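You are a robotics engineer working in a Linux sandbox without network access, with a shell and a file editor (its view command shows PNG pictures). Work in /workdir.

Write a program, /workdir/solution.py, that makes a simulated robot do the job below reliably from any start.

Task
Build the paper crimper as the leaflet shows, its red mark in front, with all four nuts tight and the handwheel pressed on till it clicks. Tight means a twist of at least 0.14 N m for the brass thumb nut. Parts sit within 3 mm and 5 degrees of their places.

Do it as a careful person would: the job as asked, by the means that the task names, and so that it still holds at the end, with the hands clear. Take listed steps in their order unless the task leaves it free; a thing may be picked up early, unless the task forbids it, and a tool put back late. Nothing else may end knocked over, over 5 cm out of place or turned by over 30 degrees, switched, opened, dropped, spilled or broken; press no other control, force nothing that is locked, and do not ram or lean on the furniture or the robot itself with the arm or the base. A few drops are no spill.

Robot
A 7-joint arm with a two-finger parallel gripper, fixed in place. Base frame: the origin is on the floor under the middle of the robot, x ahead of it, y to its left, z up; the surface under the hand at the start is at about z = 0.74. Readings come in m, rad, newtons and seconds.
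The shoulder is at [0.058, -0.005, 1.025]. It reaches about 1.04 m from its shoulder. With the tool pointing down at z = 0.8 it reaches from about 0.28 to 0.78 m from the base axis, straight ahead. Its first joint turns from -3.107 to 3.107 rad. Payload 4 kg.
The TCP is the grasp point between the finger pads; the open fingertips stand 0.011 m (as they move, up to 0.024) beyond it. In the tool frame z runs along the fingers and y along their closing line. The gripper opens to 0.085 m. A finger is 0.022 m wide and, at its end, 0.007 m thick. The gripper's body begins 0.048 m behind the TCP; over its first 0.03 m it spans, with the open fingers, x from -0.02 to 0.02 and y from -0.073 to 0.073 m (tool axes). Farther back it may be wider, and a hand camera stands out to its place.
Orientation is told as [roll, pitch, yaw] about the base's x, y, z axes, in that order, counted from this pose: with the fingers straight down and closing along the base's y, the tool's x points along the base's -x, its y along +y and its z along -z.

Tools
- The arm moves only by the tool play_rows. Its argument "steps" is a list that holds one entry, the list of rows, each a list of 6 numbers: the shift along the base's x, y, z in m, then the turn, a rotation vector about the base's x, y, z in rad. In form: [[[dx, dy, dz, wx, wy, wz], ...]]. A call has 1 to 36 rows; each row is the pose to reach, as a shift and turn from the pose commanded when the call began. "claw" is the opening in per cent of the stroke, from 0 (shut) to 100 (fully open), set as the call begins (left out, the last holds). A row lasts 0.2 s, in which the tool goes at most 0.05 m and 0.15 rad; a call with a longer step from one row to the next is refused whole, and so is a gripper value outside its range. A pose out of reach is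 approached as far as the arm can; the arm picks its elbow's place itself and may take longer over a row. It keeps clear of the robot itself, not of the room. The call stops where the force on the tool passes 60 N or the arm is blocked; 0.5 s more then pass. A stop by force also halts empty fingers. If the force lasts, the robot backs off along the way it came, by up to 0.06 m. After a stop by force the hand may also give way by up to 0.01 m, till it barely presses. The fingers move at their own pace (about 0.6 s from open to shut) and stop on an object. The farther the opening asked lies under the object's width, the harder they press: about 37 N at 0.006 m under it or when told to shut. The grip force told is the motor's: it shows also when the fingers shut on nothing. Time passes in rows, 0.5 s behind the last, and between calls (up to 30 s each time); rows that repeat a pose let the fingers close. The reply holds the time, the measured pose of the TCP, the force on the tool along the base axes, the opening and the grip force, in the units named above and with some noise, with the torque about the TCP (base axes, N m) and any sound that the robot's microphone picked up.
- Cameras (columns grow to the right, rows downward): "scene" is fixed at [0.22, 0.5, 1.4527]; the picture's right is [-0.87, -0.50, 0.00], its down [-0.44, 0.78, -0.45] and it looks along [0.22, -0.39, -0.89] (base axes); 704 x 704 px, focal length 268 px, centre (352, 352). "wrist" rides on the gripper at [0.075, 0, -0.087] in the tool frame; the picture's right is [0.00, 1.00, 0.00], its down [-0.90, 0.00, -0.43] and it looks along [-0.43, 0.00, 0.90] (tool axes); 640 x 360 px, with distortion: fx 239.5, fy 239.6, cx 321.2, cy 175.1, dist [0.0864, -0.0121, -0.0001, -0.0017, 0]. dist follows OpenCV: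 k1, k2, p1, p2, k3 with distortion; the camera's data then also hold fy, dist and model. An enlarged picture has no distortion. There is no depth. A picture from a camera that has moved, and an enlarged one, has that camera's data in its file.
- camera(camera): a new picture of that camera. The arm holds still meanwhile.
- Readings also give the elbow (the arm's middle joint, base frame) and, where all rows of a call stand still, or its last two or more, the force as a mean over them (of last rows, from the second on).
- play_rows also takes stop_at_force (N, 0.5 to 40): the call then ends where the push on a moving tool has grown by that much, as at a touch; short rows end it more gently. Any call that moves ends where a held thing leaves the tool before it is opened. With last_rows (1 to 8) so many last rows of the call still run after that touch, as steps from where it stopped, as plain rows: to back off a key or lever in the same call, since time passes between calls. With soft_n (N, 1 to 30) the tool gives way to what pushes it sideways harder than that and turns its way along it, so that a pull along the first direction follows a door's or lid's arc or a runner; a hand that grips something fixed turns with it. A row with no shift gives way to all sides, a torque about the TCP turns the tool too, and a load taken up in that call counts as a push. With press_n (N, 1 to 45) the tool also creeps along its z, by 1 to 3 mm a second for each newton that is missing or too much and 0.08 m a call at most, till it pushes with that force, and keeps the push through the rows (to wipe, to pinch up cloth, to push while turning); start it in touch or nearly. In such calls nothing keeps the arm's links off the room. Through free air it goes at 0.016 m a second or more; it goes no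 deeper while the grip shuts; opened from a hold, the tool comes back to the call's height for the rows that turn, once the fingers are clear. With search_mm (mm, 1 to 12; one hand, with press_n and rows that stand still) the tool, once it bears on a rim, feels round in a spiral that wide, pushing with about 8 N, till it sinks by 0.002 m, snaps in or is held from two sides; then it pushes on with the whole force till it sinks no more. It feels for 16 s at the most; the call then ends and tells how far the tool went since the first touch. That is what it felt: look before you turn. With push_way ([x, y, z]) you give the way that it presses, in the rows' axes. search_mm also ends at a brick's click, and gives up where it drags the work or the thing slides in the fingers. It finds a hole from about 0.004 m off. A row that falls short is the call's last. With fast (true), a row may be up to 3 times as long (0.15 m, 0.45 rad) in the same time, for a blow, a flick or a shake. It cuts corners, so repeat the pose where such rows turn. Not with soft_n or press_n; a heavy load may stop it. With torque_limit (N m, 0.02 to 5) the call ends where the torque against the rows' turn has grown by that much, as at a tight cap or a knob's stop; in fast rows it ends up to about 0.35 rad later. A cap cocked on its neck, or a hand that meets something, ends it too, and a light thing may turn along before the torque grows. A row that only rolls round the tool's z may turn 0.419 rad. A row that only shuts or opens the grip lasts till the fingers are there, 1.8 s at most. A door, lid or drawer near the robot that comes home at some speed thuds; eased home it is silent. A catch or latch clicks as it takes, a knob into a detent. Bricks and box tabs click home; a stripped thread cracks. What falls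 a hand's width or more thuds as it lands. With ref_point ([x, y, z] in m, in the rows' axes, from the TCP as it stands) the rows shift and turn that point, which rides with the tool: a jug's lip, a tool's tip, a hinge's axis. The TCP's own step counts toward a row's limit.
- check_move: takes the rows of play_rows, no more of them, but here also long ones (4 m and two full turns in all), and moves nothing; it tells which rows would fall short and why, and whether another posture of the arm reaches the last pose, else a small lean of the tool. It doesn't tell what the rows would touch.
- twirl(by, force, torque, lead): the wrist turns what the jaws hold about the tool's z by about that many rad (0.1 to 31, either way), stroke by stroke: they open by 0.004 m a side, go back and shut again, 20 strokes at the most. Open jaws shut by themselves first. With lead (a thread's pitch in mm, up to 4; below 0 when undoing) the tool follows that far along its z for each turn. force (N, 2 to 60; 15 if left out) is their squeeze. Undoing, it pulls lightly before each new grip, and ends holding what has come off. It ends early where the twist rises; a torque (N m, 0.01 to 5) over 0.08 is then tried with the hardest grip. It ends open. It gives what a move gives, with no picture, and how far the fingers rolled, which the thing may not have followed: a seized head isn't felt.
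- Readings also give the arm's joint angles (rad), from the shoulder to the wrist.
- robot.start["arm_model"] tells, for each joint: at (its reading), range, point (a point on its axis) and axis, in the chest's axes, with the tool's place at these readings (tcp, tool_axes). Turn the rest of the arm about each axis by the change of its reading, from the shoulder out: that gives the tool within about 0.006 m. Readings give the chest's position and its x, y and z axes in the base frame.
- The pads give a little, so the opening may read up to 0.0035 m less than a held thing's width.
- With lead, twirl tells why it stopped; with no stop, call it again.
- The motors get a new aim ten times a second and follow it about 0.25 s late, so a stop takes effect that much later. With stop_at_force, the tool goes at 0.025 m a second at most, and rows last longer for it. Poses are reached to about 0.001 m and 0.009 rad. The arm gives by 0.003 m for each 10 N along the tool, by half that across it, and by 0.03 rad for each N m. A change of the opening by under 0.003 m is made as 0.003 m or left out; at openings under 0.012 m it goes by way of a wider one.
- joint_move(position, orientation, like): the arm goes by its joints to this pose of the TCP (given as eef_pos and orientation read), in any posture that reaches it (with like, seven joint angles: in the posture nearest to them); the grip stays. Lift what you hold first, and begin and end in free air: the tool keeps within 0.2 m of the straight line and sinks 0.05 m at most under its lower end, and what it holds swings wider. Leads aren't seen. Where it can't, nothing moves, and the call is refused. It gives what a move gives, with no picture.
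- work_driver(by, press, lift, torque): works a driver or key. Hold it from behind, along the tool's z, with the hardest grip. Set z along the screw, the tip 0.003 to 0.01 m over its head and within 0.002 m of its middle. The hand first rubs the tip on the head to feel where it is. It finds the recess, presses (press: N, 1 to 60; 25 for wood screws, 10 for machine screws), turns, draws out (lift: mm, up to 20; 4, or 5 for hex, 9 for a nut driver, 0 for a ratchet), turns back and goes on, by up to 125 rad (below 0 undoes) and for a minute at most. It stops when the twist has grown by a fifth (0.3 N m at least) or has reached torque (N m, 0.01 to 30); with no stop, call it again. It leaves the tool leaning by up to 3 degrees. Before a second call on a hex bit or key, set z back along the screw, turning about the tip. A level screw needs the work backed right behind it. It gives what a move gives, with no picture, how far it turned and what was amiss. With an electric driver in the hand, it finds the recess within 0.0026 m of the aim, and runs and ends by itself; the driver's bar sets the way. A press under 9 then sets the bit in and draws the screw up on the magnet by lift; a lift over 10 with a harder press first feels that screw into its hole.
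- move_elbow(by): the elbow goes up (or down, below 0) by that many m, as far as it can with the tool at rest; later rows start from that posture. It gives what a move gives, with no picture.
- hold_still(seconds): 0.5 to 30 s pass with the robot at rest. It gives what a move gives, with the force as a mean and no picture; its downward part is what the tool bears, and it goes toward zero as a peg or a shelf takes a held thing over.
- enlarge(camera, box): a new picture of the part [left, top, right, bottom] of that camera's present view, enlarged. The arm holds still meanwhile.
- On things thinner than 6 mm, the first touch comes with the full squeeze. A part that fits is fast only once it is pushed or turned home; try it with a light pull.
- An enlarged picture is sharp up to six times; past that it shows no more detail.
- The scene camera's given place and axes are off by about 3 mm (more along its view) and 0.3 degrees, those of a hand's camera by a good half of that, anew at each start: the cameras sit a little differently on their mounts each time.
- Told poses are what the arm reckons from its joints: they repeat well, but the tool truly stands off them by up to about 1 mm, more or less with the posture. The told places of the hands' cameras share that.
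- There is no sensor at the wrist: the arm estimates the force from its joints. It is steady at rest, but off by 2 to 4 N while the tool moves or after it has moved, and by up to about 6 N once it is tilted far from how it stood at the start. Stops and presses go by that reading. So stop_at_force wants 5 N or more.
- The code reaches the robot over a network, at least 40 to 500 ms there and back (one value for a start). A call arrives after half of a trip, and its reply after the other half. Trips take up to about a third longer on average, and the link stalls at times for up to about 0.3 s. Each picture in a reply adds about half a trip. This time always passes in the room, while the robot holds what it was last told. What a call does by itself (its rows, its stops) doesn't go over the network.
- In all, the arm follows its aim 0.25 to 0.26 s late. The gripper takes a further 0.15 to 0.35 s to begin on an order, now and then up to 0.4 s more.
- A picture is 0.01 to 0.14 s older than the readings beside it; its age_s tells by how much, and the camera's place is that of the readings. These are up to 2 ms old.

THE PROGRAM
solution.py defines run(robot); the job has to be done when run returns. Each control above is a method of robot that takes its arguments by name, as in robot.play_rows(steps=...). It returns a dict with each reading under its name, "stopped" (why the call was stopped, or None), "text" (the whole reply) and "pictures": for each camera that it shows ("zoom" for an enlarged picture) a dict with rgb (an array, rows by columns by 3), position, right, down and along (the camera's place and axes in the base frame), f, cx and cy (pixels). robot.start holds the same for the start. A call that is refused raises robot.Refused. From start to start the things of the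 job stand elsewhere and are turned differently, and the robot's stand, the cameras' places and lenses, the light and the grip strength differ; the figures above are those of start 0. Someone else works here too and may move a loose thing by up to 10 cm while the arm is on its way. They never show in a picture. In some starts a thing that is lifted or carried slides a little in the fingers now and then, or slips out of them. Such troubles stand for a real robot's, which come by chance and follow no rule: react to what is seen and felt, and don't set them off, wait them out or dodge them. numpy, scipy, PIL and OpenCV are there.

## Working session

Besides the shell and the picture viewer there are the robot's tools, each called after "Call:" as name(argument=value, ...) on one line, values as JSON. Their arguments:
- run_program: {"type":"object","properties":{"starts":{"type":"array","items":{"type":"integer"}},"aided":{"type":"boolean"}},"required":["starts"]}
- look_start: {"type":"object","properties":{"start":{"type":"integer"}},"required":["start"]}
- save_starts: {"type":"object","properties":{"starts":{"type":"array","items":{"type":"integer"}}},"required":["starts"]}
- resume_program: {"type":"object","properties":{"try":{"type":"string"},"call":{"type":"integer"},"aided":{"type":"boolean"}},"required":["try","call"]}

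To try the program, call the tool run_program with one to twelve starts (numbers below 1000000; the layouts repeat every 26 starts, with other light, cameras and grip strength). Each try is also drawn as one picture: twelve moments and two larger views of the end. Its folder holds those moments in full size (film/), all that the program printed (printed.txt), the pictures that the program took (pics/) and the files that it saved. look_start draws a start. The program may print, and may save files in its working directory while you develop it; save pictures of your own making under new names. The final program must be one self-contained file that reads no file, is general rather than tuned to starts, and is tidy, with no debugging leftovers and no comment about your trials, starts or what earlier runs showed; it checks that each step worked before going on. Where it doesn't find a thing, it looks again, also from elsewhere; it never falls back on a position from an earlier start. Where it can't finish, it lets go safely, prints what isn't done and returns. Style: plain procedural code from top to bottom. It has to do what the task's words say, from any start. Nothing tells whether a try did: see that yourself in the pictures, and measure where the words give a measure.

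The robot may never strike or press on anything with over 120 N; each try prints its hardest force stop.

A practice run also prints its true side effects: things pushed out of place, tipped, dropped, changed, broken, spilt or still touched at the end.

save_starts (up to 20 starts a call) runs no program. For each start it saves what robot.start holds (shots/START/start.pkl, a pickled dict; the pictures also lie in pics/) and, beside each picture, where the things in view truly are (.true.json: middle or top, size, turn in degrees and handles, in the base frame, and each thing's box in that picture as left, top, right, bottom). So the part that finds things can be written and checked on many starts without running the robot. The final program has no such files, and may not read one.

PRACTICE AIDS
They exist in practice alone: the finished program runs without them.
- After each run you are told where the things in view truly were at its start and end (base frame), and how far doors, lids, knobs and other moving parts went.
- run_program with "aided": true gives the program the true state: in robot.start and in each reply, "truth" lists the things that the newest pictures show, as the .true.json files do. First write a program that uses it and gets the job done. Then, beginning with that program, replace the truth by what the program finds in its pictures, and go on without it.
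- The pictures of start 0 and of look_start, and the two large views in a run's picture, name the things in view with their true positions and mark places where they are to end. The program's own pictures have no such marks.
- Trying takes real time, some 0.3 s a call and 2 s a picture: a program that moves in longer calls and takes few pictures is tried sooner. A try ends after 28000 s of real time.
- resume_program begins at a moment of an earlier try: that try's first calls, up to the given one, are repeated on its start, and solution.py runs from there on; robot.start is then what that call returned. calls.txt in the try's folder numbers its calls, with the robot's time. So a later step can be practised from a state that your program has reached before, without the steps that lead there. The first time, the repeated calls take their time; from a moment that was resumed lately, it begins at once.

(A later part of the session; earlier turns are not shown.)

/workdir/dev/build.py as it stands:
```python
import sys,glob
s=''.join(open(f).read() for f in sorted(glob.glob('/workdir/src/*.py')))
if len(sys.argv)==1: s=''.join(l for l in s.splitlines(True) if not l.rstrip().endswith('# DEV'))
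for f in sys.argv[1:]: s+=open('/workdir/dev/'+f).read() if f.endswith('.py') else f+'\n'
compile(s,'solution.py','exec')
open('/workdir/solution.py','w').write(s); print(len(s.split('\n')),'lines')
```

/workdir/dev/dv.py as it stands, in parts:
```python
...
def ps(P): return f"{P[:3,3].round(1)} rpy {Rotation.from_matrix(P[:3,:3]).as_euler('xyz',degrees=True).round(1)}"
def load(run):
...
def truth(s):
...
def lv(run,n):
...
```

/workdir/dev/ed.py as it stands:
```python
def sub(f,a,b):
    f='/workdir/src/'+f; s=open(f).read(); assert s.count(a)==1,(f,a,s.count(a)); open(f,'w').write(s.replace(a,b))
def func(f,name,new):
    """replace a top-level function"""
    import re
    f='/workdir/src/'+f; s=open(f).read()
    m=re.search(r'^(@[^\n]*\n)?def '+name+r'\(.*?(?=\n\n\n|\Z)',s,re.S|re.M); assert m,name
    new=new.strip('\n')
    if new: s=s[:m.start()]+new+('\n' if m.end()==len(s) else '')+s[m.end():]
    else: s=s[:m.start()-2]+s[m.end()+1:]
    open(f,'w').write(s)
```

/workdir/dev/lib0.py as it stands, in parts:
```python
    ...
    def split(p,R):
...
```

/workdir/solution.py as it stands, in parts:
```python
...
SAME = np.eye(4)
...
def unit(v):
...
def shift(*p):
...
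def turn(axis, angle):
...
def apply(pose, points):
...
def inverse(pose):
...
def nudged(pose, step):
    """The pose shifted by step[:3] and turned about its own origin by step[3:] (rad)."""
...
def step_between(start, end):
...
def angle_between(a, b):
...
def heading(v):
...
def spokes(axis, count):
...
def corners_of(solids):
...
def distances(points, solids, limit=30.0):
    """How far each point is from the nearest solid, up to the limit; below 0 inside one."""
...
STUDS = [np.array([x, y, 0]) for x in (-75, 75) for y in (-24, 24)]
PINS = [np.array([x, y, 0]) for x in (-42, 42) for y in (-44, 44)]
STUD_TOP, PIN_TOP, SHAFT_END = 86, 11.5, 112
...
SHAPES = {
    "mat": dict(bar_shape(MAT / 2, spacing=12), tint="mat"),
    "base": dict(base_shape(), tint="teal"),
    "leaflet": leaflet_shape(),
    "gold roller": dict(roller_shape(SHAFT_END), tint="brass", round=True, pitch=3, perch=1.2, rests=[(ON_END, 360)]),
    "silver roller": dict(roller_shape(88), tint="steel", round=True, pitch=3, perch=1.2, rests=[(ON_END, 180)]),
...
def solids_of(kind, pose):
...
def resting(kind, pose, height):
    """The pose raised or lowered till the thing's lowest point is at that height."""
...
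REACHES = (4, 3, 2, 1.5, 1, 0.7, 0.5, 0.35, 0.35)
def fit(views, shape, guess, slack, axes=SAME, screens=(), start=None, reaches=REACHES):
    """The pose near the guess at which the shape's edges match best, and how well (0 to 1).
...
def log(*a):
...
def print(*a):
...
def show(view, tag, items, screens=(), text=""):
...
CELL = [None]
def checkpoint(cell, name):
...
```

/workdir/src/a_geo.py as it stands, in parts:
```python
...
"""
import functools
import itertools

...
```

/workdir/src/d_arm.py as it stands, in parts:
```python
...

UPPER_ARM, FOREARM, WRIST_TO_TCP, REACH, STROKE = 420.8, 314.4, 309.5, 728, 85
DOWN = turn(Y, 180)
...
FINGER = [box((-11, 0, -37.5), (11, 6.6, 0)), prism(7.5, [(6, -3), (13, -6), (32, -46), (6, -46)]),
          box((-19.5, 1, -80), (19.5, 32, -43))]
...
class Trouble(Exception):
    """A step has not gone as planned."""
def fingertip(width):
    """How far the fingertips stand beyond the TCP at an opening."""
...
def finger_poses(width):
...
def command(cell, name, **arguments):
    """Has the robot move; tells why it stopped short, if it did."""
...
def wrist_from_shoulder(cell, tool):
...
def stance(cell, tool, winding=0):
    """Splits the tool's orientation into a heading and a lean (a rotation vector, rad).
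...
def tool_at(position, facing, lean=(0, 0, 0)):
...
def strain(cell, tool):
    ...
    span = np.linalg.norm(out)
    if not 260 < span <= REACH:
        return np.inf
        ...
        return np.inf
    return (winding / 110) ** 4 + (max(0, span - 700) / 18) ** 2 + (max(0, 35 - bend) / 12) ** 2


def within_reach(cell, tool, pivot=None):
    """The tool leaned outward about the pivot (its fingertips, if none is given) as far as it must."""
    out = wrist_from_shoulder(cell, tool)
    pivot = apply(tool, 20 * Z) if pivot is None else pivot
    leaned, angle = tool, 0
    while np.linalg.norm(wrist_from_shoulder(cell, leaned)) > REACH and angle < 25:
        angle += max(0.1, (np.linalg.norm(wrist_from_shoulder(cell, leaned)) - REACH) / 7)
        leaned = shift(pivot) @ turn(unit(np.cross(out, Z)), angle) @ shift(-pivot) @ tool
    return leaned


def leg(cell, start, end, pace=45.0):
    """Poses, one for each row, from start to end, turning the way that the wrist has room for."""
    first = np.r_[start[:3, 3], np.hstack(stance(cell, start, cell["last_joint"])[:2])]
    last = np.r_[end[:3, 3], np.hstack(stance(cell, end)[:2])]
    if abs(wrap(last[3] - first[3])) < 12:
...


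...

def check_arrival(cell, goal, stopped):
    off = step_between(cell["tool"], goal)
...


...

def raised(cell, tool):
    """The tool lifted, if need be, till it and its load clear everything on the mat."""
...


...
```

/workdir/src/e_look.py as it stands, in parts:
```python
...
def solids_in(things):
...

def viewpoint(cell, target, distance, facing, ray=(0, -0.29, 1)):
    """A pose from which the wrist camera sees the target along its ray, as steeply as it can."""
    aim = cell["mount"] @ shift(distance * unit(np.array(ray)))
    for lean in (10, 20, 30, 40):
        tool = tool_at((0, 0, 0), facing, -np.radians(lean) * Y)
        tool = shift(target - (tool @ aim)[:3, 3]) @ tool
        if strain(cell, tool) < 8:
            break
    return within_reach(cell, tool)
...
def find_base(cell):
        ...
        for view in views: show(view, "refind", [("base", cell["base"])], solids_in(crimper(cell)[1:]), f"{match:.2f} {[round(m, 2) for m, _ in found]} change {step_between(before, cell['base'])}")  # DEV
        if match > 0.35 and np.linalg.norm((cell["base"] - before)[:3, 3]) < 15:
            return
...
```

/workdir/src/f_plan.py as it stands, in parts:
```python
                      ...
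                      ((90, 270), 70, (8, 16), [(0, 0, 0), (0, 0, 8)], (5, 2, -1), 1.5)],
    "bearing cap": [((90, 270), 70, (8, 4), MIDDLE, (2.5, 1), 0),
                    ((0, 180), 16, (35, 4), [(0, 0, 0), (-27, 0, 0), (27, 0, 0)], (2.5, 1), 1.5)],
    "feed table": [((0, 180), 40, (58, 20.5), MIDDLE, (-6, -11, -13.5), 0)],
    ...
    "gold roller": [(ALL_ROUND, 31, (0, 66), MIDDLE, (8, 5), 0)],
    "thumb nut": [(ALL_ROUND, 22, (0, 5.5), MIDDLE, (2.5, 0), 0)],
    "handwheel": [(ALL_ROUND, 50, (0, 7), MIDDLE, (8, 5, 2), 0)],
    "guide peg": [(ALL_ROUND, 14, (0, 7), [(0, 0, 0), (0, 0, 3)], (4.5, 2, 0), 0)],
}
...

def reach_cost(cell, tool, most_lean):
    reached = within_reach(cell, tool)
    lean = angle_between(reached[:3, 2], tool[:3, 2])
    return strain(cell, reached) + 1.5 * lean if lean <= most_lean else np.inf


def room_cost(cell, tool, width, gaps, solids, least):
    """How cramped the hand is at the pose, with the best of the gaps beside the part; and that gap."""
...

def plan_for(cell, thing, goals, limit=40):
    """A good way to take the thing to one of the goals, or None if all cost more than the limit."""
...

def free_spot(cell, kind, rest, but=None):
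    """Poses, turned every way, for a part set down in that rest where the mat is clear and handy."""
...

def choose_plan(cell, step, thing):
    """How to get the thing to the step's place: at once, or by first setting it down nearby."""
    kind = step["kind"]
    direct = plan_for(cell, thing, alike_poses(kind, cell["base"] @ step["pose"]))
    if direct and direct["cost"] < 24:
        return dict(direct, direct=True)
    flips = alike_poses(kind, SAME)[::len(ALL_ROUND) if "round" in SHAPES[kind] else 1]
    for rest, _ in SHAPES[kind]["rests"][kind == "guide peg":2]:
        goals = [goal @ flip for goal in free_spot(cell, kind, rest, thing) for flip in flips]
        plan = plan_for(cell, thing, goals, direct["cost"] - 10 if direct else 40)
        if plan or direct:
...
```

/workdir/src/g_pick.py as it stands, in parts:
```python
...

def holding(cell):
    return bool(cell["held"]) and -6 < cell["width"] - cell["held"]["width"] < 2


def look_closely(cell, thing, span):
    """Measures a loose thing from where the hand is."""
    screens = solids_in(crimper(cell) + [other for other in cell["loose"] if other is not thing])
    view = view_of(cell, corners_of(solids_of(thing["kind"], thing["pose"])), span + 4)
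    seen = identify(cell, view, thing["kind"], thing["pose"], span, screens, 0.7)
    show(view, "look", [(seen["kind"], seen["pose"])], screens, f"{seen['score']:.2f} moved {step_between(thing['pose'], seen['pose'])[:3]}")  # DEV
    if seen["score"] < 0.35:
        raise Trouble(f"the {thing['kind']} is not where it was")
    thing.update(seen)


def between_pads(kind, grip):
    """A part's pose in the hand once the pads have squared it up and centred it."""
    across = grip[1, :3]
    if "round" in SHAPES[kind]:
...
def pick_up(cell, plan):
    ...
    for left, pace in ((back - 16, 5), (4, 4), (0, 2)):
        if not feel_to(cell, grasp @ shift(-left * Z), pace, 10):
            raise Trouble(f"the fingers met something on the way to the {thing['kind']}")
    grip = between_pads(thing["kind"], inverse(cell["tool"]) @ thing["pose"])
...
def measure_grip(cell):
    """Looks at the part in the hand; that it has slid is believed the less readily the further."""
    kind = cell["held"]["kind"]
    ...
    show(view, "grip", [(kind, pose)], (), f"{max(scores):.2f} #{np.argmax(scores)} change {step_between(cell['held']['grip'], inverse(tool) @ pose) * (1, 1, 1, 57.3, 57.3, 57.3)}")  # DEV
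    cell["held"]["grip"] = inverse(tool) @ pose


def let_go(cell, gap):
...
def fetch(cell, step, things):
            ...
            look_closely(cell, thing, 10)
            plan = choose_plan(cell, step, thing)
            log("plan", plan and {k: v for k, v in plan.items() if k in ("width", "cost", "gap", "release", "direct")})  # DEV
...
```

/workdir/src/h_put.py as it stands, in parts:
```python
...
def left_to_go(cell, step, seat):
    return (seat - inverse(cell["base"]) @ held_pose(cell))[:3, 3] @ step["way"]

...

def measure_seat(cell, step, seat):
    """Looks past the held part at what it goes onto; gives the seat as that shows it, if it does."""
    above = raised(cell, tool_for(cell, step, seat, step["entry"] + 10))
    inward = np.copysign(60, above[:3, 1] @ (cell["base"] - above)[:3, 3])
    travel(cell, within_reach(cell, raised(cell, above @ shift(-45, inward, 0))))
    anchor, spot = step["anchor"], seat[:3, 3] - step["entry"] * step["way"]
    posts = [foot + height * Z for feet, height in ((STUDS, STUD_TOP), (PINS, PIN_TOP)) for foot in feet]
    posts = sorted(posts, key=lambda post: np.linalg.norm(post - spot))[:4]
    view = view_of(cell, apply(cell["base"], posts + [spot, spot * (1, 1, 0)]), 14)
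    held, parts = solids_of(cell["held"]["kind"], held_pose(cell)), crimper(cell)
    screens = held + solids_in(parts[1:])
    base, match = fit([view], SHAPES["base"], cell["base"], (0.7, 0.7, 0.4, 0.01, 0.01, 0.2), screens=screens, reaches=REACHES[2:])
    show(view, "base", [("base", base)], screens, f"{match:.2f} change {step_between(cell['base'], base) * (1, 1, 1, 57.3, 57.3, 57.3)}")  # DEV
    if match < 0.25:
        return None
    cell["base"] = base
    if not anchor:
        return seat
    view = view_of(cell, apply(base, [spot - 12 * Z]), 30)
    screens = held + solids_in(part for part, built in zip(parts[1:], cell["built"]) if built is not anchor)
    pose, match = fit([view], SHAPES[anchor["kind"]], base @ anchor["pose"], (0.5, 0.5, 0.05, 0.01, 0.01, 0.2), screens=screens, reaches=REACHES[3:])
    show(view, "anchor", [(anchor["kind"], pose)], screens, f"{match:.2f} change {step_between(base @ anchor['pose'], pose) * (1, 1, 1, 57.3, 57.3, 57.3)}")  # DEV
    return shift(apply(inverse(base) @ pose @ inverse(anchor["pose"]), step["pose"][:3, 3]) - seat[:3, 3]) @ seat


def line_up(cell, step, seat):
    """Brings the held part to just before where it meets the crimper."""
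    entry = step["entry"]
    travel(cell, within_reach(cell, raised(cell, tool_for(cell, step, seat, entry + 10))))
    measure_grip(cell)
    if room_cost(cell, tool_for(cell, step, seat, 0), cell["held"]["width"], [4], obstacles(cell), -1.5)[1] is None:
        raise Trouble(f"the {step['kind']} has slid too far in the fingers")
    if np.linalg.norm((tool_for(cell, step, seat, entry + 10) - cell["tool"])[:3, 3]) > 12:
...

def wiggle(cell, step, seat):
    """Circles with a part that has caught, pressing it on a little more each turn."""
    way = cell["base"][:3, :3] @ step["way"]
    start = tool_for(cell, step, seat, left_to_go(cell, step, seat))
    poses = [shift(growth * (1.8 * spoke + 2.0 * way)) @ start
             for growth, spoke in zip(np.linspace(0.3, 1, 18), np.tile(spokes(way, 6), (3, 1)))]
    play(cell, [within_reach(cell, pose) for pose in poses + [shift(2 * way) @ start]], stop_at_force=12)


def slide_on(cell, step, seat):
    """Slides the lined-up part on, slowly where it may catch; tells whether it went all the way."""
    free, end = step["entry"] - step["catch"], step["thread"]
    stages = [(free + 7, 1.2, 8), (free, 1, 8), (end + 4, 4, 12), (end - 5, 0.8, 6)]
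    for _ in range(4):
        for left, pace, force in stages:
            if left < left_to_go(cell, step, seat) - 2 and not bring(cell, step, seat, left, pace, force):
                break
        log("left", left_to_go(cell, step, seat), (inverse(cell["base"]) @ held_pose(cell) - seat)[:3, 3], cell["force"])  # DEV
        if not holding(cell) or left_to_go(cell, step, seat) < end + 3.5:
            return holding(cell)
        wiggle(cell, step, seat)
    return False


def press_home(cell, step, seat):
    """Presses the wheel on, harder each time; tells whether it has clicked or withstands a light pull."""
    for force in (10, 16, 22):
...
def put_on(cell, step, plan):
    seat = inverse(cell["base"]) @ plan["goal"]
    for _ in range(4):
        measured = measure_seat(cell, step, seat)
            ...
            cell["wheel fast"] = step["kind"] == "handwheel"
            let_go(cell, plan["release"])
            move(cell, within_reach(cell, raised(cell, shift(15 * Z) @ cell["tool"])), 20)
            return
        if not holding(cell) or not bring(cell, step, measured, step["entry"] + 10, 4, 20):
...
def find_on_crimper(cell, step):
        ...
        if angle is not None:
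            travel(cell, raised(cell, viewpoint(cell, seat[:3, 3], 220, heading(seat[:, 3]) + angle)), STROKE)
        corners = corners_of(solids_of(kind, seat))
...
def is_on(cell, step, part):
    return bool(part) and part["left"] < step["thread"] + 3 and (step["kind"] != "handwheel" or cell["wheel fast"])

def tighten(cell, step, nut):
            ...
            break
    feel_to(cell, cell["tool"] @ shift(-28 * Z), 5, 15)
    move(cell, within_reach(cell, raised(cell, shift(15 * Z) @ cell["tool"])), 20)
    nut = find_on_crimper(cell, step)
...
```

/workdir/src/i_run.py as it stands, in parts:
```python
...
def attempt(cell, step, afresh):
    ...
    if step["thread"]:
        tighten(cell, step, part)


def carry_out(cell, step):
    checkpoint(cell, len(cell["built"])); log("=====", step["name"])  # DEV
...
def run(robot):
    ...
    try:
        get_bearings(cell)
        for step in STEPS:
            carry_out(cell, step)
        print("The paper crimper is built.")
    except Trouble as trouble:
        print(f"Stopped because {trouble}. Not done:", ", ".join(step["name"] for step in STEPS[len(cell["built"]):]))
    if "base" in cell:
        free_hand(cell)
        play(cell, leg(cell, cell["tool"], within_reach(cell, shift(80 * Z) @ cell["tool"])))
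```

View /tmp/a.png

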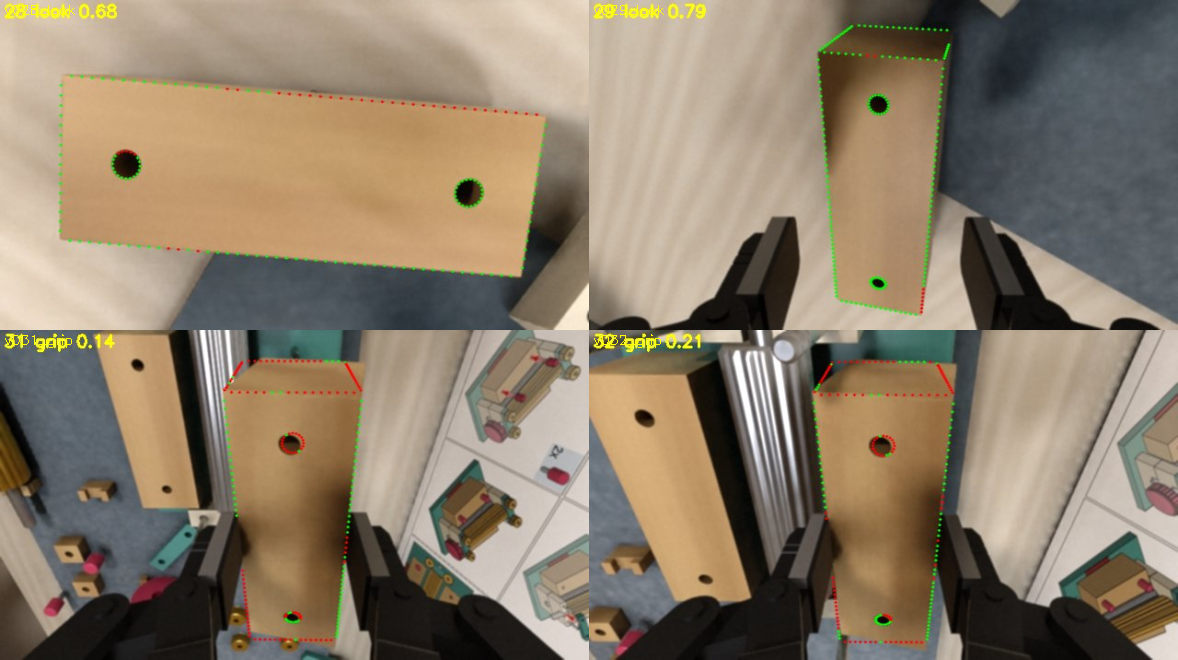

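```bash
cd /workdir; cp -r src /tmp/src_014; cat > /tmp/fix1.py <<'EOF'
import sys; sys.path.insert(0,'/workdir/dev')
from ed import *

# ---- arm
sub('d_arm.py','UPPER_ARM, FOREARM, WRIST_TO_TCP, REACH, STROKE = 420.8, 314.4, 309.5, 728, 85',
 'UPPER_ARM, FOREARM, WRIST_TO_TCP, STROKE = 420.8, 314.4, 309.5, 85\nNEAREST, FARTHEST = 275, 728')
sub('d_arm.py','    if not 260 < span <= REACH:','    if not NEAREST <= span <= FARTHEST:')
sub('d_arm.py','return (winding / 110) ** 4 + (max(0, span - 700) / 18) ** 2 + (max(0, 35 - bend) / 12) ** 2',
 'return (winding / 110) ** 4 + (max(0, span - 700, 305 - span) / 18) ** 2 + (max(0, 35 - bend) / 12) ** 2')
func('d_arm.py','within_reach','''
def within_reach(cell, tool, pivot=None):
    """The tool leaned about the pivot (its fingertips, if none is given) as far as the arm's reach demands."""
    axis = unit(np.cross(wrist_from_shoulder(cell, tool), Z))
    pivot = apply(tool, 20 * Z) if pivot is None else pivot
    leaned, angle = tool, 0
    for _ in range(60):
        span = np.linalg.norm(wrist_from_shoulder(cell, leaned))
        excess = span - np.clip(span, NEAREST, FARTHEST)
        if excess == 0 or abs(angle) > 25:
            break
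        angle += np.copysign(max(0.1, abs(excess) / 7), excess)
        leaned = shift(pivot) @ turn(axis, angle) @ shift(-pivot) @ tool
    return leaned
''')
func('d_arm.py','check_arrival','''
def is_at(cell, goal, leeway=4):
    off = step_between(cell["tool"], goal)
    return np.linalg.norm(off[:3]) < leeway and np.linalg.norm(off[3:]) < 0.05
''')
func('d_arm.py','move','')
func('d_arm.py','travel','''
def way_over(cell, goal):
    """Poses that lead up, across and to above the goal."""
    poses = [cell["tool"]]
    above = [within_reach(cell, raised(cell, pose)) for pose in (cell["tool"], goal)]
    across = [within_reach(cell, raised(cell, pose)) for pose in leg(cell, *above, 40)]
    for pose in [above[0], above[0]] + across + [above[1]]:
        gap = step_between(poses[-1], pose)
        count = int(max(np.linalg.norm(gap[:3]) / 48, np.linalg.norm(gap[3:]) / 0.148)) + 1
        poses += [nudged(poses[-1], gap * (i + 1) / count) for i in range(count)]
    return poses[1:]


def travel(cell, goal, opening=None):
    """Goes up, across and, feeling its way, down to the goal."""
    for _ in range(3):
        poses = way_over(cell, goal)
        stopped = play(cell, poses, opening)
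        if cell["held"] and not holding(cell):
            raise Trouble(f"the {cell['held']['kind']} slipped out of the fingers")
        if is_at(cell, poses[-1]):
            break
    else:
        raise Trouble(f"the hand did not get there ({stopped or 'out of reach'})")
    if poses[-1][2, 3] > goal[2, 3] + 1 and not feel_to(cell, goal, 5, 15) and not is_at(cell, goal):
        raise Trouble("something is in the hand's way")


def draw_back(cell):
    """Takes the open fingers off a part and the hand up."""
    feel_to(cell, cell["tool"] @ shift(-28 * Z), 5, 15)
    play(cell, leg(cell, cell["tool"], within_reach(cell, raised(cell, shift(15 * Z) @ cell["tool"])), 20))
''')
func('g_pick.py','holding','')
sub('d_arm.py','def raised(cell, tool):','''def holding(cell):
    return bool(cell["held"]) and -6 < cell["width"] - cell["held"]["width"] < 3


def held_pose(cell):
    return cell["tool"] @ cell["held"]["grip"]


def raised(cell, tool):''')
func('g_pick.py','held_pose','')

# ---- looking
func('e_look.py','viewpoint','''
def viewpoint(cell, target, distance, facing, ray=(0, -0.29, 1)):
    """A pose from which the wrist camera sees the target along its ray, as steeply as the arm can."""
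    aim = cell["mount"] @ shift(distance * unit(np.array(ray)))
    tools = [tool_at((0, 0, 0), facing, -np.radians(lean) * Y) for lean in (10, 20, 0, 30, -10, 40)]
    tools = [shift(target - (tool @ aim)[:3, 3]) @ tool for tool in tools]
    return within_reach(cell, min(tools, key=lambda tool: max(6, reach_cost(cell, tool, 25))))
''')
func('f_plan.py','reach_cost','')
sub('d_arm.py','def leg(cell','''def reach_cost(cell, tool, most_lean):
    reached = within_reach(cell, tool)
    lean = angle_between(reached[:3, 2], tool[:3, 2])
    return strain(cell, reached) + 1.5 * lean if lean <= most_lean else np.inf


def leg(cell''')
func('e_look.py','get_bearings','''
def get_bearings(cell, sweep):
    """Finds the mat, the leaflet and the base, and the wrist camera's true place on the hand.

    The arm is first swung aside by the sweep, if it may hide them.
    """
    if sweep:
        play(cell, [turn(Z, angle) @ cell["tool"] for angle in np.linspace(0, sweep, 30)])
    if not find_mat(cell, cell["robot"].camera(camera="scene")["pictures"]["scene"]):
        raise Trouble("the mat and the base were not found")
    middle, side, views = cell["base"][:3, 3], np.copysign(1, cell["last_joint"]), []
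    for angle, distance in ((80, 285), (0, 250), (-80, 285)):
        travel(cell, viewpoint(cell, middle, distance, heading(middle) + side * angle), STROKE)
        views.append(wrist_view(cell, ABOVE_FINGERS))
    travel(cell, viewpoint(cell, middle, 270, heading(middle), (0, 0.2, 1)), 40)
    pads = np.vstack([apply(cell["tool"] @ pose, FINGER[0][0]) for pose in finger_poses(cell["width"])])
    if not calibrate(cell, views, view_of(cell, pads, 4)):
        raise Trouble("the base was not found")
''')
sub('e_look.py','if match > 0.35 and np.linalg.norm','if match > 0.27 and np.linalg.norm')

# ---- planning
sub('f_plan.py','''[((90, 270), 70, (8, 4), MIDDLE, (2.5, 1), 0),
                    ((0, 180), 16, (35, 4), [(0, 0, 0), (-27, 0, 0), (27, 0, 0)], (2.5, 1), 1.5)]''',
'''[((90, 270), 70, (8, 4), MIDDLE, (2.5, 1, 0, -1, -2), 0),
                    ((0, 180), 16, (35, 4), [(0, 0, 0), (-27, 0, 0), (27, 0, 0)], (2.5, 1, -1, -3), 1.5)]''')
sub('f_plan.py','MIDDLE, (2.5, 0), 0)]','MIDDLE, (2.5, 0, -2.5), 0)]')
sub('f_plan.py','[(0, 0, 0), (0, 0, 3)], (4.5, 2, 0), 0)]','[(0, 0, 0), (0, 0, 3)], (4.5, 2, 0, -2.5), 0)]')
func('f_plan.py','plan_for','''
def clear_of_floor(cell, tools, widths):
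    """For which of the tool's poses the corners of the fingertips stay off the floor."""
    clear = np.ones(len(tools), bool)
    for x, y in itertools.product((-11, 11), (-0.5, 0.5)):
        corners = np.einsum("nij,nj->ni", tools[:, :3], np.c_[0 * widths + x, y * widths, fingertip(widths), 0 * widths + 1])
        clear &= corners[:, 2] > floor_under(cell, corners)
    return clear


def plan_for(cell, thing, start, goals, most_lean, limit=40):
    """A good way to take the thing from the start to one of the goals; None if all cost over the limit."""
    solids = obstacles(cell, thing)
    here, there = near(solids, start[:3, 3]), near(solids, goals[0][:3, 3])
    options = grasps(thing["kind"])
    tools, widths, costs = (np.array([option[key] for option in options]) for key in ("grasp", "width", "cost"))
    least_after = np.min([tilt_cost(goal @ tools) for goal in goals], axis=0)
    least_before = np.where(clear_of_floor(cell, start @ tools, widths), tilt_cost(start @ tools) + costs, np.inf)
    best, known = None, {}
    for i in np.argsort(least_before + least_after):
        if least_before[i] + least_after[i] + 3 >= limit:
            break
        before = least_before[i] + reach_cost(cell, start @ tools[i], most_lean)
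        if before + least_after[i] + 2.5 < limit:
            after, goal, release = best_goal(cell, options[i], goals, there, known)
            if before + after + 1.2 < limit:
                cost, gap = room_cost(cell, start @ tools[i], options[i]["width"], (14, 7), here, 1.0)
                if before + after + cost < limit:
                    limit = before + after + cost
                    best = dict(options[i], thing=thing, cost=limit, goal=goal, gap=gap, release=release)
    return best
''')
func('f_plan.py','free_spot','''
def free_spot(cell, thing):
    """A place where the mat is clear and handy."""
    spots = apply(cell["mat"], list(itertools.product(range(-290, 291, 10), range(-90, 91, 10), [6])))
    room = distances(spots, obstacles(cell, thing), 120.0)
    return spots[np.argmax(room - 0.2 * np.abs(np.linalg.norm(spots[:, :2], axis=1) - 540))]


def by_way_of_mat(cell, thing, seats, limit):
    """A way to set the thing down so that it can be taken to a seat from there for less than the limit."""
    kind, spot = thing["kind"], shift(free_spot(cell, thing))
    flips = alike_poses(kind, SAME)[::len(ALL_ROUND) if "round" in SHAPES[kind] else 1]
    for rest, period in SHAPES[kind]["rests"][:2]:
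        stops = [resting(kind, spot @ turn(Z, angle) @ rest, cell["mat"][2, 3]) for angle in range(0, 360, 30)]
        for _ in range(len(stops) if period > 1 else 1):
            plan = plan_for(cell, thing, thing["pose"], [stop @ flip for stop in stops for flip in flips], 14, 50)
            if not plan:
                break
            if plan_for(cell, thing, plan["goal"], seats, 3, limit):
                return plan
            stops = [stop for stop in stops if not any(np.allclose(stop @ flip, plan["goal"]) for flip in flips)]
    return None
''')
func('f_plan.py','choose_plan','''
def choose_plan(cell, step, thing):
    """How to get the thing onto the crimper: at once, or by first setting it down nearby."""
    seats = alike_poses(step["kind"], shift(step["thread"] * Z) @ cell["base"] @ step["pose"])
    direct = plan_for(cell, thing, thing["pose"], seats, 3)
    detour = None
    if not direct or direct["cost"] > 24:
        detour = by_way_of_mat(cell, thing, seats, direct["cost"] - 8 if direct else 36)
    return dict(detour or direct, direct=not detour) if detour or direct else None
''')

# ---- picking
func('g_pick.py','look_closely','''
def look_closely(cell, thing, span):
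    """Measures a loose thing from where the hand is; it may have toppled since it was last seen."""
    kind, screens = thing["kind"], solids_in(crimper(cell) + [other for other in cell["loose"] if other is not thing])
    view = view_of(cell, corners_of(solids_of(kind, thing["pose"])), span + 4)
    seen = identify(cell, view, kind, thing["pose"], span, screens, 0.7)
    if seen["score"] < 0.5:
        nearby = [other for other in things_in(cell, [view], {kind: 1}) if np.linalg.norm((other["pose"] - thing["pose"])[:3, 3]) < 25]
        seen = max([seen] + nearby, key=lambda other: other["score"] + 0.1 * (other is seen))
    show(view, "look", [(seen["kind"], seen["pose"])], screens, f"{seen['score']:.2f} moved {step_between(thing['pose'], seen['pose'])[:3]}")  # DEV
    if seen["score"] < 0.27:
        raise Trouble(f"the {kind} is not where it was")
    thing.update(seen)
''')
sub('g_pick.py','''        if not feel_to(cell, grasp @ shift(-left * Z), pace, 10):
''','''        if not feel_to(cell, grasp @ shift(-left * Z), pace, 10) and not is_at(cell, grasp, 2.5):
''')
sub('g_pick.py','''    """Looks at the part in the hand; that it has slid is believed the less readily the further."""''',
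'''    """Looks at the part in the hand and tells how surely it showed; a slide is believed the less, the longer."""''')
sub('g_pick.py','''    cell["held"]["grip"] = inverse(tool) @ pose
''','''    cell["held"]["grip"] = inverse(tool) @ pose
    return max(scores)
''')
sub('g_pick.py','''    feel_to(cell, cell["tool"] @ shift(-28 * Z), 5, 15)
    return part''','''    draw_back(cell)
    return part''')

# ---- putting on
func('h_put.py','measure_seat','''
def measure_seat(cell, step, seat):
    """Looks past the held part at what it goes onto; gives the seat as that shows it, if it does."""
    above = raised(cell, tool_for(cell, step, seat, step["entry"] + 10))
    inward = np.copysign(60, above[:3, 1] @ (cell["base"] - above)[:3, 3])
    travel(cell, within_reach(cell, raised(cell, above @ shift(-45, inward, 0))))
    anchor, spot = step["anchor"], seat[:3, 3] - step["entry"] * step["way"]
    posts = [foot + height * Z for feet, height in ((STUDS, STUD_TOP), (PINS, PIN_TOP)) for foot in feet]
    posts = sorted(posts, key=lambda post: np.linalg.norm(post - spot))[:4]
    view = view_of(cell, apply(cell["base"], posts + [spot, spot * (1, 1, 0)]), 14)
    held, parts = solids_of(cell["held"]["kind"], held_pose(cell)), crimper(cell)
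    screens = held + solids_in(parts[1:])
    base, match = fit([view], SHAPES["base"], cell["base"], (0.7, 0.7, 0.4, 0.01, 0.01, 0.2), screens=screens, reaches=REACHES[2:])
    show(view, "base", [("base", base)], screens, f"{match:.2f} change {step_between(cell['base'], base) * (1, 1, 1, 57.3, 57.3, 57.3)}")  # DEV
    if anchor:
        view = view_of(cell, apply(base, [spot - 12 * Z]), 30)
        screens = held + solids_in(part for part, built in zip(parts[1:], cell["built"]) if built is not anchor)
        pose, second = fit([view], SHAPES[anchor["kind"]], base @ anchor["pose"], (0.5, 0.5, 0.05, 0.01, 0.01, 0.2),
                           screens=screens, reaches=REACHES[3:])
        show(view, "anchor", [(anchor["kind"], pose)], screens, f"{second:.2f} change {step_between(base @ anchor['pose'], pose) * (1, 1, 1, 57.3, 57.3, 57.3)}")  # DEV
        seat = shift(apply(inverse(base) @ pose @ inverse(anchor["pose"]), step["pose"][:3, 3]) - seat[:3, 3]) @ seat
        match = max(match, second - 0.15)
    if match < 0.25:
        return None
    cell["base"] = base
    return seat
''')
sub('h_put.py','''    measure_grip(cell)
    if room_cost(cell, tool_for(cell, step, seat, 0), cell["held"]["width"], [4], obstacles(cell), -1.5)[1] is None:
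''','''    if measure_grip(cell) < 0.22:
        raise Trouble(f"the {step['kind']} sits askew in the fingers")
    if room_cost(cell, tool_for(cell, step, seat, step["thread"]), cell["held"]["width"], [4], obstacles(cell), -1.5)[1] is None:
''')
func('h_put.py','wiggle','''
def wiggle(cell, step, seat):
    """Circles and twists a part that has caught, pressing it on lightly."""
    left, poses = left_to_go(cell, step, seat), []
    for i, spoke in enumerate(np.tile(spokes(step["way"], 7), (5, 1))):
        off = shift((0.7 + 0.045 * i) * spoke) @ seat @ turn(step["way"] @ seat[:3, :3], 1.3 * np.sin(1.45 * i))
        poses.append(tool_for(cell, step, off, left - min(1.6, 0.4 * (i + 1))))
    play(cell, [within_reach(cell, pose) for pose in poses + [tool_for(cell, step, seat, left - 1.6)]])


def feel_for_hole(cell, step, seat):
    """Has the arm feel round with a part that has caught, and push it on when it sinks."""
    play(cell, [cell["tool"]] * 2, press_n=10, search_mm=2.5, push_way=(cell["base"][:3, :3] @ step["way"]).tolist())
''')
func('h_put.py','slide_on','''
def slide_on(cell, step, seat):
    """Slides the lined-up part on, slowly where it may catch; tells whether it went all the way."""
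    free, end = step["entry"] - step["catch"], step["thread"]
    stages = [(free + 7, 1.2, 8), (free, 1, 8), (end + 4, 4, 12), (end - 5, 0.8, 6)]
    for remedy in (None, wiggle, feel_for_hole, wiggle, feel_for_hole):
        if remedy:
            remedy(cell, step, seat)
        for left, pace, force in stages:
            if left < left_to_go(cell, step, seat) - 2:
                if not bring(cell, step, seat, left, pace, force) or left_to_go(cell, step, seat) > left + 2.5:
                    break
        log("left", left_to_go(cell, step, seat), (inverse(cell["base"]) @ held_pose(cell) - seat)[:3, 3], cell["force"])  # DEV
        if not holding(cell) or left_to_go(cell, step, seat) < end + 3.5:
            return holding(cell)
    return False
''')
sub('h_put.py','''    seat = inverse(cell["base"]) @ plan["goal"]
''','''    seat = shift(-step["thread"] * Z) @ inverse(cell["base"]) @ plan["goal"]
''')
sub('h_put.py','''            let_go(cell, plan["release"])
            move(cell, within_reach(cell, raised(cell, shift(15 * Z) @ cell["tool"])), 20)
''','''            let_go(cell, plan["release"])
''')
sub('h_put.py','part["left"] < step["thread"] + 3 and','part["left"] < step["thread"] + 4 and')
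func('h_put.py','tighten','''
def tighten(cell, step):
    """Stands the hand upright round the nut on its stud and turns it till the twist is reached."""
    middle = apply(cell["base"], step["pose"][:3, 3] + (fingertip(22) - 0.5) * Z)
    travel(cell, within_reach(cell, tool_at(middle + 22 * Z, stance(cell, cell["tool"])[0])), 32)
    stopped = None
    for _ in range(12):
        upright = tool_at(middle, stance(cell, cell["tool"], cell["last_joint"])[0])
        if not feel_to(cell, upright, 2, 8) and not is_at(cell, upright, 2.5):
            raise Trouble(f"the fingers met something on the way to the {step['name']}")
        stopped = command(cell, "twirl", by=7.8, lead=1, force=15, torque=TWIST)
        log("twirl", stopped, cell["robot"].last["text"].splitlines()[12:15], "off", cell["tool"][:3, 3] - middle)  # DEV
        if stopped:
            break
    draw_back(cell)
    nut = find_on_crimper(cell, step)
    if "torque asked" not in (stopped or "") or not nut or nut["left"] > 3:
        raise Trouble(f"the {step['name']} is not tight")
''')
sub('i_run.py','tighten(cell, step, part)','tighten(cell, step)')
func('i_run.py','carry_out','''
def persist(action, ways):
    """Tries the action in one way after the other till it goes through."""
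    for way in ways:
        try:
            return action(way)
        except Trouble as trouble:
            mishap = trouble
            print("TROUBLE", trouble); checkpoint(CELL[0], f"{len(CELL[0]['built'])}t{CELL[0]['robot'].n}")  # DEV
    raise mishap
''')
sub('i_run.py','''        get_bearings(cell)
        for step in STEPS:
            carry_out(cell, step)
''','''        persist(functools.partial(get_bearings, cell), (0, -60, 110, -50))
        for step in STEPS:
            checkpoint(cell, len(cell["built"])); log("=====", step["name"])  # DEV
            persist(functools.partial(attempt, cell, step), [False] + [True] * 6)
            cell["built"].append(step)
''')
EOF
python3 /tmp/fix1.py && grep -n "move(\|REACH\b\|check_arrival" src/*.py; python3 dev/build.py; python3 -m pyflakes solution.py 2>&1 | head
```

```text
1591 lines
python3.13: No module named pyflakes
```

```bash
cd /workdir; cat > dev/t_plan.py <<'EOF'
exec(open('/workdir/dev/dv.py').read())
def describe(cell,step,p,t0):
    a=p['thing']['pose']@p['grasp']; b=p['goal']@p['grasp']
    return f"{step['name']}: c{p['cost']:.0f} w{p['width']} gap{p['gap']}/{p['release']} tilt {angle_between(a[:3,2],-Z):.0f}+{angle_between(within_reach(cell,a)[:3,2],a[:3,2]):.0f}/{angle_between(b[:3,2],-Z):.0f} wind {stance(cell,a)[2]:.0f}/{stance(cell,b)[2]:.0f} tip {apply(inverse(cell['base'])@b,fingertip(p['width'])*Z)[2]:.0f} {'' if p['direct'] else 'SETDOWN up=%.0f'%p['goal'][2,2]} ({time.time()-t0:.0f}s)"
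def go(cell,step,thing,out,verbose):
    for k in range(3):
        t0=time.time(); p=choose_plan(cell,step,thing)
        if p is None: out.append(f"{step['name']}: NONE ({time.time()-t0:.0f}s) {ps(thing['pose'])}"); return
        if verbose or k or p['cost']>13 or not p['direct'] or time.time()-t0>6: out.append(describe(cell,step,p,t0))
        if p['direct']: cell['loose']=[t for t in cell['loose'] if t is not thing]; return
        thing['pose']=unspun(step['kind'],p['goal'])
if __name__=='__main__':
  for s in sys.argv[1:]:
    out=[]
    if ':' in s:
        run,n=s.split(':'); d=lv(run,int(n)); cell=d['cell']; kind,pose=d['items'][0]
        cell['built']=STEPS[:len(cell['built'])]
        thing=min(cell['loose'],key=lambda t:np.linalg.norm(t['pose']-pose)); thing['pose']=pose
        go(cell,STEPS[len(cell['built'])],thing,out,True)
    else:
        cell=pickle.load(open(f'/tmp/cell{s}.pkl','rb'))
        cell['holders']=[so for t in cell['loose'] for so in holders_of(t)]
        for t in cell['loose']:
            if t['kind'] in('thumb nut','guide peg') and abs(t['pose'][2,2])>.9: t['pose']=resting(t['kind'],shift(t['pose'][:3,3]),floor_under(cell,t['pose'][:3,3]))
        for step in STEPS:
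            go(cell,step,[t for t in cell['loose'] if t['kind']==step['kind']][0],out,False)
            cell['built'].append(step)
    print('START',s,'\n   '.join(['']+out),flush=True)
EOF
(python3 dev/t_plan.py 014_start4:116 014_start4:119 014_start5:51 014_start2:28 0 1 2 3 4 > /tmp/p1.txt 2>&1 &  python3 dev/t_plan.py 5 6 7 8 9 11 > /tmp/p2.txt 2>&1; wait); cat /tmp/p1.txt /tmp/p2.txt
```

```text
START 014_start4:116 
   right peg: NONE (16s) [729.8 364.8 745.1] rpy [180.   90.   48.7]
START 014_start4:119 
   right peg: NONE (14s) [191.5 481.  753.1] rpy [ -0.   90.  178.7]
START 014_start5:51 
   right cap: c9 w70 gap14/8 tilt 15+0/15 wind 20/-94 tip 69  (1s)
START 014_start2:28 
   rear feed table: c23 w40 gap14/8 tilt 10+11/10 wind 85/-31 tip 11 SETDOWN up=1 (2s)
   rear feed table: c7 w40 gap14/4 tilt 0+0/0 wind -28/79 tip 34  (2s)
START 0 
START 1 
START 2 
   lower right block: c17 w16 gap7/8 tilt 8+3/20 wind -38/-6 tip 21  (1s)
   rear feed table: c25 w40 gap14/8 tilt 10+12/10 wind 85/-33 tip 12 SETDOWN up=1 (3s)
   rear feed table: c7 w40 gap14/4 tilt 0+0/0 wind -30/79 tip 34  (2s)
   right peg: c6 w14 gap14/8 tilt 0+0/0 wind 2/-53 tip 49  (28s)
START 3 
   right peg: c6 w14 gap14/8 tilt 0+0/0 wind 28/-40 tip 50  (22s)
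START 4 
   upper right block: c7 w70 gap14/8 tilt 5+0/5 wind 67/-78 tip -11 SETDOWN up=0 (1s)
   upper right block: c19 w70 gap14/8 tilt 35+0/55 wind -58/118 tip 49  (1s)
   right peg: NONE (2s) [544.9 213.5 753.8] rpy [90.  89.7 69.1]
START 5 
   left peg: c6 w14 gap14/8 tilt 5+0/5 wind -57/60 tip 47  (20s)
   right peg: c6 w14 gap14/8 tilt 0+0/0 wind 73/-39 tip 46  (17s)
START 6 
   right peg: c5 w14 gap14/8 tilt 0+0/0 wind -56/-37 tip 46  (14s)
Traceback (most recent call last):
  File "/workdir/dev/t_plan.py", line 26, in <module>
    go(cell,step,[t for t in cell['loose'] if t['kind']==step['kind']][0],out,False)
    ~~^^^^^^^^^^^^^^^^^^^^^^^^^^^^^^^^^^^^^^^^^^^^^^^^^^^^^^^^^^^^^^^^^^^^^^^^^^^^^^
  File "/workdir/dev/t_plan.py", line 7, in go
    t0=time.time(); p=choose_plan(cell,step,thing)
                      ~~~~~~~~~~~^^^^^^^^^^^^^^^^^
  File "/workdir/src/f_plan.py", line 188, in choose_plan
    detour = by_way_of_mat(cell, thing, seats, direct["cost"] - 8 if direct else 36)
  File "/workdir/src/f_plan.py", line 173, in by_way_of_mat
    plan = plan_for(cell, thing, thing["pose"], [stop @ flip for stop in stops for flip in flips], 14, 50)
  File "/workdir/src/f_plan.py", line 139, in plan_for
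    here, there = near(solids, start[:3, 3]), near(solids, goals[0][:3, 3])
                                                           ~~~~~^^^
IndexError: list index out of range
```

```bash
cd /workdir; cat > /tmp/fix2.py <<'EOF'
import sys; sys.path.insert(0,'/workdir/dev')
from ed import *
sub('f_plan.py','[(0, 0, 0), (0, 0, 3)], (4.5, 2, 0, -2.5), 0)]','[(0, 0, 0), (0, 0, 3)], (4.5, 2, 0), 0),\n                  (ALL_ROUND, 14, (0, 7), [(0, 0, -6)], (0, -1.5, -3), 1)]')
func('f_plan.py','by_way_of_mat','''
def by_way_of_mat(cell, thing, seats, limit):
    """A way to set the thing down so that it can be taken to a seat from there for less than the limit."""
    kind, spot = thing["kind"], shift(free_spot(cell, thing))
    for rest, period in SHAPES[kind]["rests"][:2]:
        stops = [alike_poses(kind, resting(kind, spot @ turn(Z, angle) @ rest, cell["mat"][2, 3])) for angle in range(0, period, 30)]
        while stops:
            plan = plan_for(cell, thing, thing["pose"], sum(stops, []), 14, 50)
            if not plan:
                break
            if plan_for(cell, thing, plan["goal"], seats, 3, limit):
                return plan
            stops = [poses for poses in stops if not any(pose is plan["goal"] for pose in poses)]
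    return None
''')
sub('f_plan.py','''    for i in np.argsort(least_before + least_after):
        if least_before[i] + least_after[i] + 3 >= limit:
''','''    for rank, i in enumerate(np.argsort(least_before + least_after)):
        if least_before[i] + least_after[i] + 3 + (rank / 300 if best else 0) >= limit:
''')
EOF
python3 /tmp/fix2.py; (python3 dev/t_plan.py 014_start4:116 014_start4:119 0 1 2 3 4 > /tmp/p1.txt 2>&1 &  python3 dev/t_plan.py 5 6 7 8 9 11 > /tmp/p2.txt 2>&1; wait); cat /tmp/p1.txt /tmp/p2.txt
```

```text
START 014_start4:116 
   right peg: c20 w14 gap14/8 tilt 45+0/45 wind 28/77 tip 1 SETDOWN up=1 (12s)
   right peg: c4 w14 gap14/8 tilt 0+0/0 wind -32/-44 tip 46  (1s)
START 014_start4:119 
   right peg: c20 w14 gap14/8 tilt 45+0/45 wind 77/-103 tip 1 SETDOWN up=1 (12s)
   right peg: c4 w14 gap14/8 tilt 0+0/0 wind -32/-44 tip 46  (1s)
START 0 
START 1 
START 2 
   lower right block: c17 w16 gap7/8 tilt 8+3/20 wind -38/-6 tip 21  (0s)
   rear feed table: c25 w40 gap14/8 tilt 10+12/10 wind 85/-33 tip 12 SETDOWN up=1 (1s)
   rear feed table: c7 w40 gap14/4 tilt 0+0/0 wind -30/79 tip 34  (1s)
   right peg: c6 w14 gap14/8 tilt 0+0/0 wind -28/-53 tip 49  (10s)
START 3 
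   right peg: c6 w14 gap14/8 tilt 0+0/0 wind -2/-55 tip 49  (14s)
START 4 
   upper right block: c7 w70 gap14/8 tilt 5+0/5 wind 67/-78 tip -11 SETDOWN up=0 (2s)
   upper right block: c19 w70 gap14/8 tilt 35+0/55 wind -58/118 tip 49  (1s)
   right peg: c22 w14 gap7/8 tilt 45+0/45 wind -32/-102 tip 1 SETDOWN up=1 (12s)
   right peg: c4 w14 gap14/8 tilt 0+0/0 wind 30/-44 tip 46  (1s)
START 5 
   left peg: c6 w14 gap14/8 tilt 5+0/5 wind -57/60 tip 47  (8s)
   right peg: c6 w14 gap14/8 tilt 0+0/0 wind 73/-39 tip 46  (8s)
START 6 
START 7 
   left cap: NONE (11s) [769.3 241.1 748.6] rpy [39.2  0.8 42.1]
   right cap: NONE (14s) [769.3 241.1 748.6] rpy [39.2  0.8 42.1]
START 8 
   left peg: c6 w14 gap14/8 tilt 0+0/0 wind -16/5 tip 49  (12s)
START 9 
START 11 
```

```bash
cd /workdir; python3 - <<'EOF'
import sys; sys.path.insert(0,'/workdir/dev')
from ed import *
sub('f_plan.py','(2.5, 1, 0, -1, -2), 0)','(2.5, 1, 0, -1, -2, -3.5, -5), 0)')
EOF
python3 dev/t_plan.py 7; python3 - <<'EOF'
exec(open('/workdir/dev/dv.py').read())
for t in truth(7):
    if 'cap' in t['name']: print(t)
cell=pickle.load(open('/tmp/cell7.pkl','rb')); print(ps(cell['mat']))
for t in cell['loose']:
    if t['kind']=='bearing cap': print(ps(inverse(cell['mat'])@t['pose']),t['score'])
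EOF
```

```text
START 7 
   left cap: c19 w70 gap14/8 tilt 11+0/50 wind 108/58 tip 71  (1s)
{'name': 'bearing cap', 'centre': [0.769, 0.241, 0.748], 'size': [0.016, 0.07, 0.008], 'yaw': -48.0, 'tilt': 37, 'foot_top_z': [0.74, 0.756], 'box': [258, 332, 287, 350]}
{'name': 'bearing cap', 'centre': [0.477, 0.097, 0.75], 'size': [0.016, 0.07, 0.008], 'yaw': 81.0, 'tilt': 14, 'foot_top_z': [0.74, 0.76], 'box': [165, 217, 179, 258]}
[413.3 384.5 747.5] rpy [  0.   0. -45.]
[353.1 150.2   1. ] rpy [39.2  0.8 87.1] 0.7597254307975587
[ 249.2 -158.1    2. ] rpy [ 7.2 -8.2 34.4] 0.5354185437026959
```

```bash
cd /workdir; python3 - <<'EOF'
import sys; sys.path.insert(0,'/workdir/dev')
from ed import *
sub('f_plan.py','direct["cost"] > 24','direct["cost"] > 18')
sub('i_run.py','''        except Trouble as trouble:
            mishap = trouble
            print("TROUBLE", trouble); checkpoint(CELL[0], f"{len(CELL[0]['built'])}t{CELL[0]['robot'].n}")  # DEV
    raise mishap''','''        except (Trouble, ValueError, cv2.error) as trouble:
            mishap = trouble
            print("TROUBLE", len(CELL[0]['built']), trouble if isinstance(trouble, Trouble) else _tb.format_exc()); checkpoint(CELL[0], f"{len(CELL[0]['built'])}t{CELL[0]['robot'].n}")  # DEV
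    raise Trouble(mishap)''')
sub('i_run.py','''    if "base" in cell:
        free_hand(cell)
        play(cell, leg(cell, cell["tool"], within_reach(cell, shift(80 * Z) @ cell["tool"])))''','''    if "base" in cell:
        with contextlib.suppress(Trouble):
            free_hand(cell)
            play(cell, leg(cell, cell["tool"], within_reach(cell, shift(80 * Z) @ cell["tool"])))''')
sub('a_geo.py','import functools\n','import contextlib\nimport functools\n')
EOF
python3 dev/t_plan.py 7 4; python3 dev/build.py spy.py show.py; df -h /workdir | tail -1; du -sh runs/014_start1
```

```text
START 7 
   left cap: c19 w70 gap14/8 tilt 11+0/50 wind 108/58 tip 71  (3s)
START 4 
   upper right block: c7 w70 gap14/8 tilt 5+0/5 wind 67/-78 tip -11 SETDOWN up=0 (1s)
   upper right block: c19 w70 gap14/8 tilt 40+0/50 wind 124/53 tip 3 SETDOWN up=1 (1s)
   upper right block: c3 w16 gap14/8 tilt 0+0/0 wind -15/4 tip 48  (0s)
   right peg: c22 w14 gap7/8 tilt 45+0/45 wind -32/-102 tip 1 SETDOWN up=1 (12s)
   right peg: c4 w14 gap14/8 tilt 0+0/0 wind 30/-44 tip 46  (1s)
1666 lines
/dev/vda        252G  3.6G   78G   5% /
181M	runs/014_start1
```

```bash
cd /workdir; python3 - <<'EOF'
import sys; sys.path.insert(0,'/workdir/dev')
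from ed import *
func('f_plan.py','by_way_of_mat','''
def by_way_of_mat(cell, thing, seats, limit):
    """A way to set the thing down so that it can be taken to a seat from there for less than the limit.

    One that leans on something may be set down as it leans, to settle by itself.
    """
    kind, spot, height = thing["kind"], shift(free_spot(cell, thing)), cell["mat"][2, 3]
    for rest, period in SHAPES[kind]["rests"][:2] + [(shift(-thing["pose"][:3, 3]) @ thing["pose"], 360)]:
        stops = [alike_poses(kind, resting(kind, spot @ turn(Z, angle) @ rest, height)) for angle in range(0, period, 30)]
        while stops:
            plan = plan_for(cell, thing, thing["pose"], sum(stops, []), 14, 50)
            if not plan:
                break
            if plan_for(cell, thing, resting(kind, levelled(kind, plan["goal"]), height), seats, 3, limit):
                return plan
            stops = [poses for poses in stops if not any(pose is plan["goal"] for pose in poses)]
    return None
''')
sub('../dev/t_plan.py',"thing['pose']=unspun(step['kind'],p['goal'])","thing['pose']=unspun(step['kind'],resting(step['kind'],levelled(step['kind'],p['goal']),cell['mat'][2,3]))")
EOF
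python3 dev/t_plan.py 7; python3 dev/build.py spy.py show.py
```

```text
START 7 
   left cap: c9 w70 gap14/8 tilt 11+0/11 wind -71/-72 tip -3 SETDOWN up=1 (5s)
   left cap: c6 w70 gap14/8 tilt 0+0/0 wind -66/80 tip 67  (0s)
1669 lines
```

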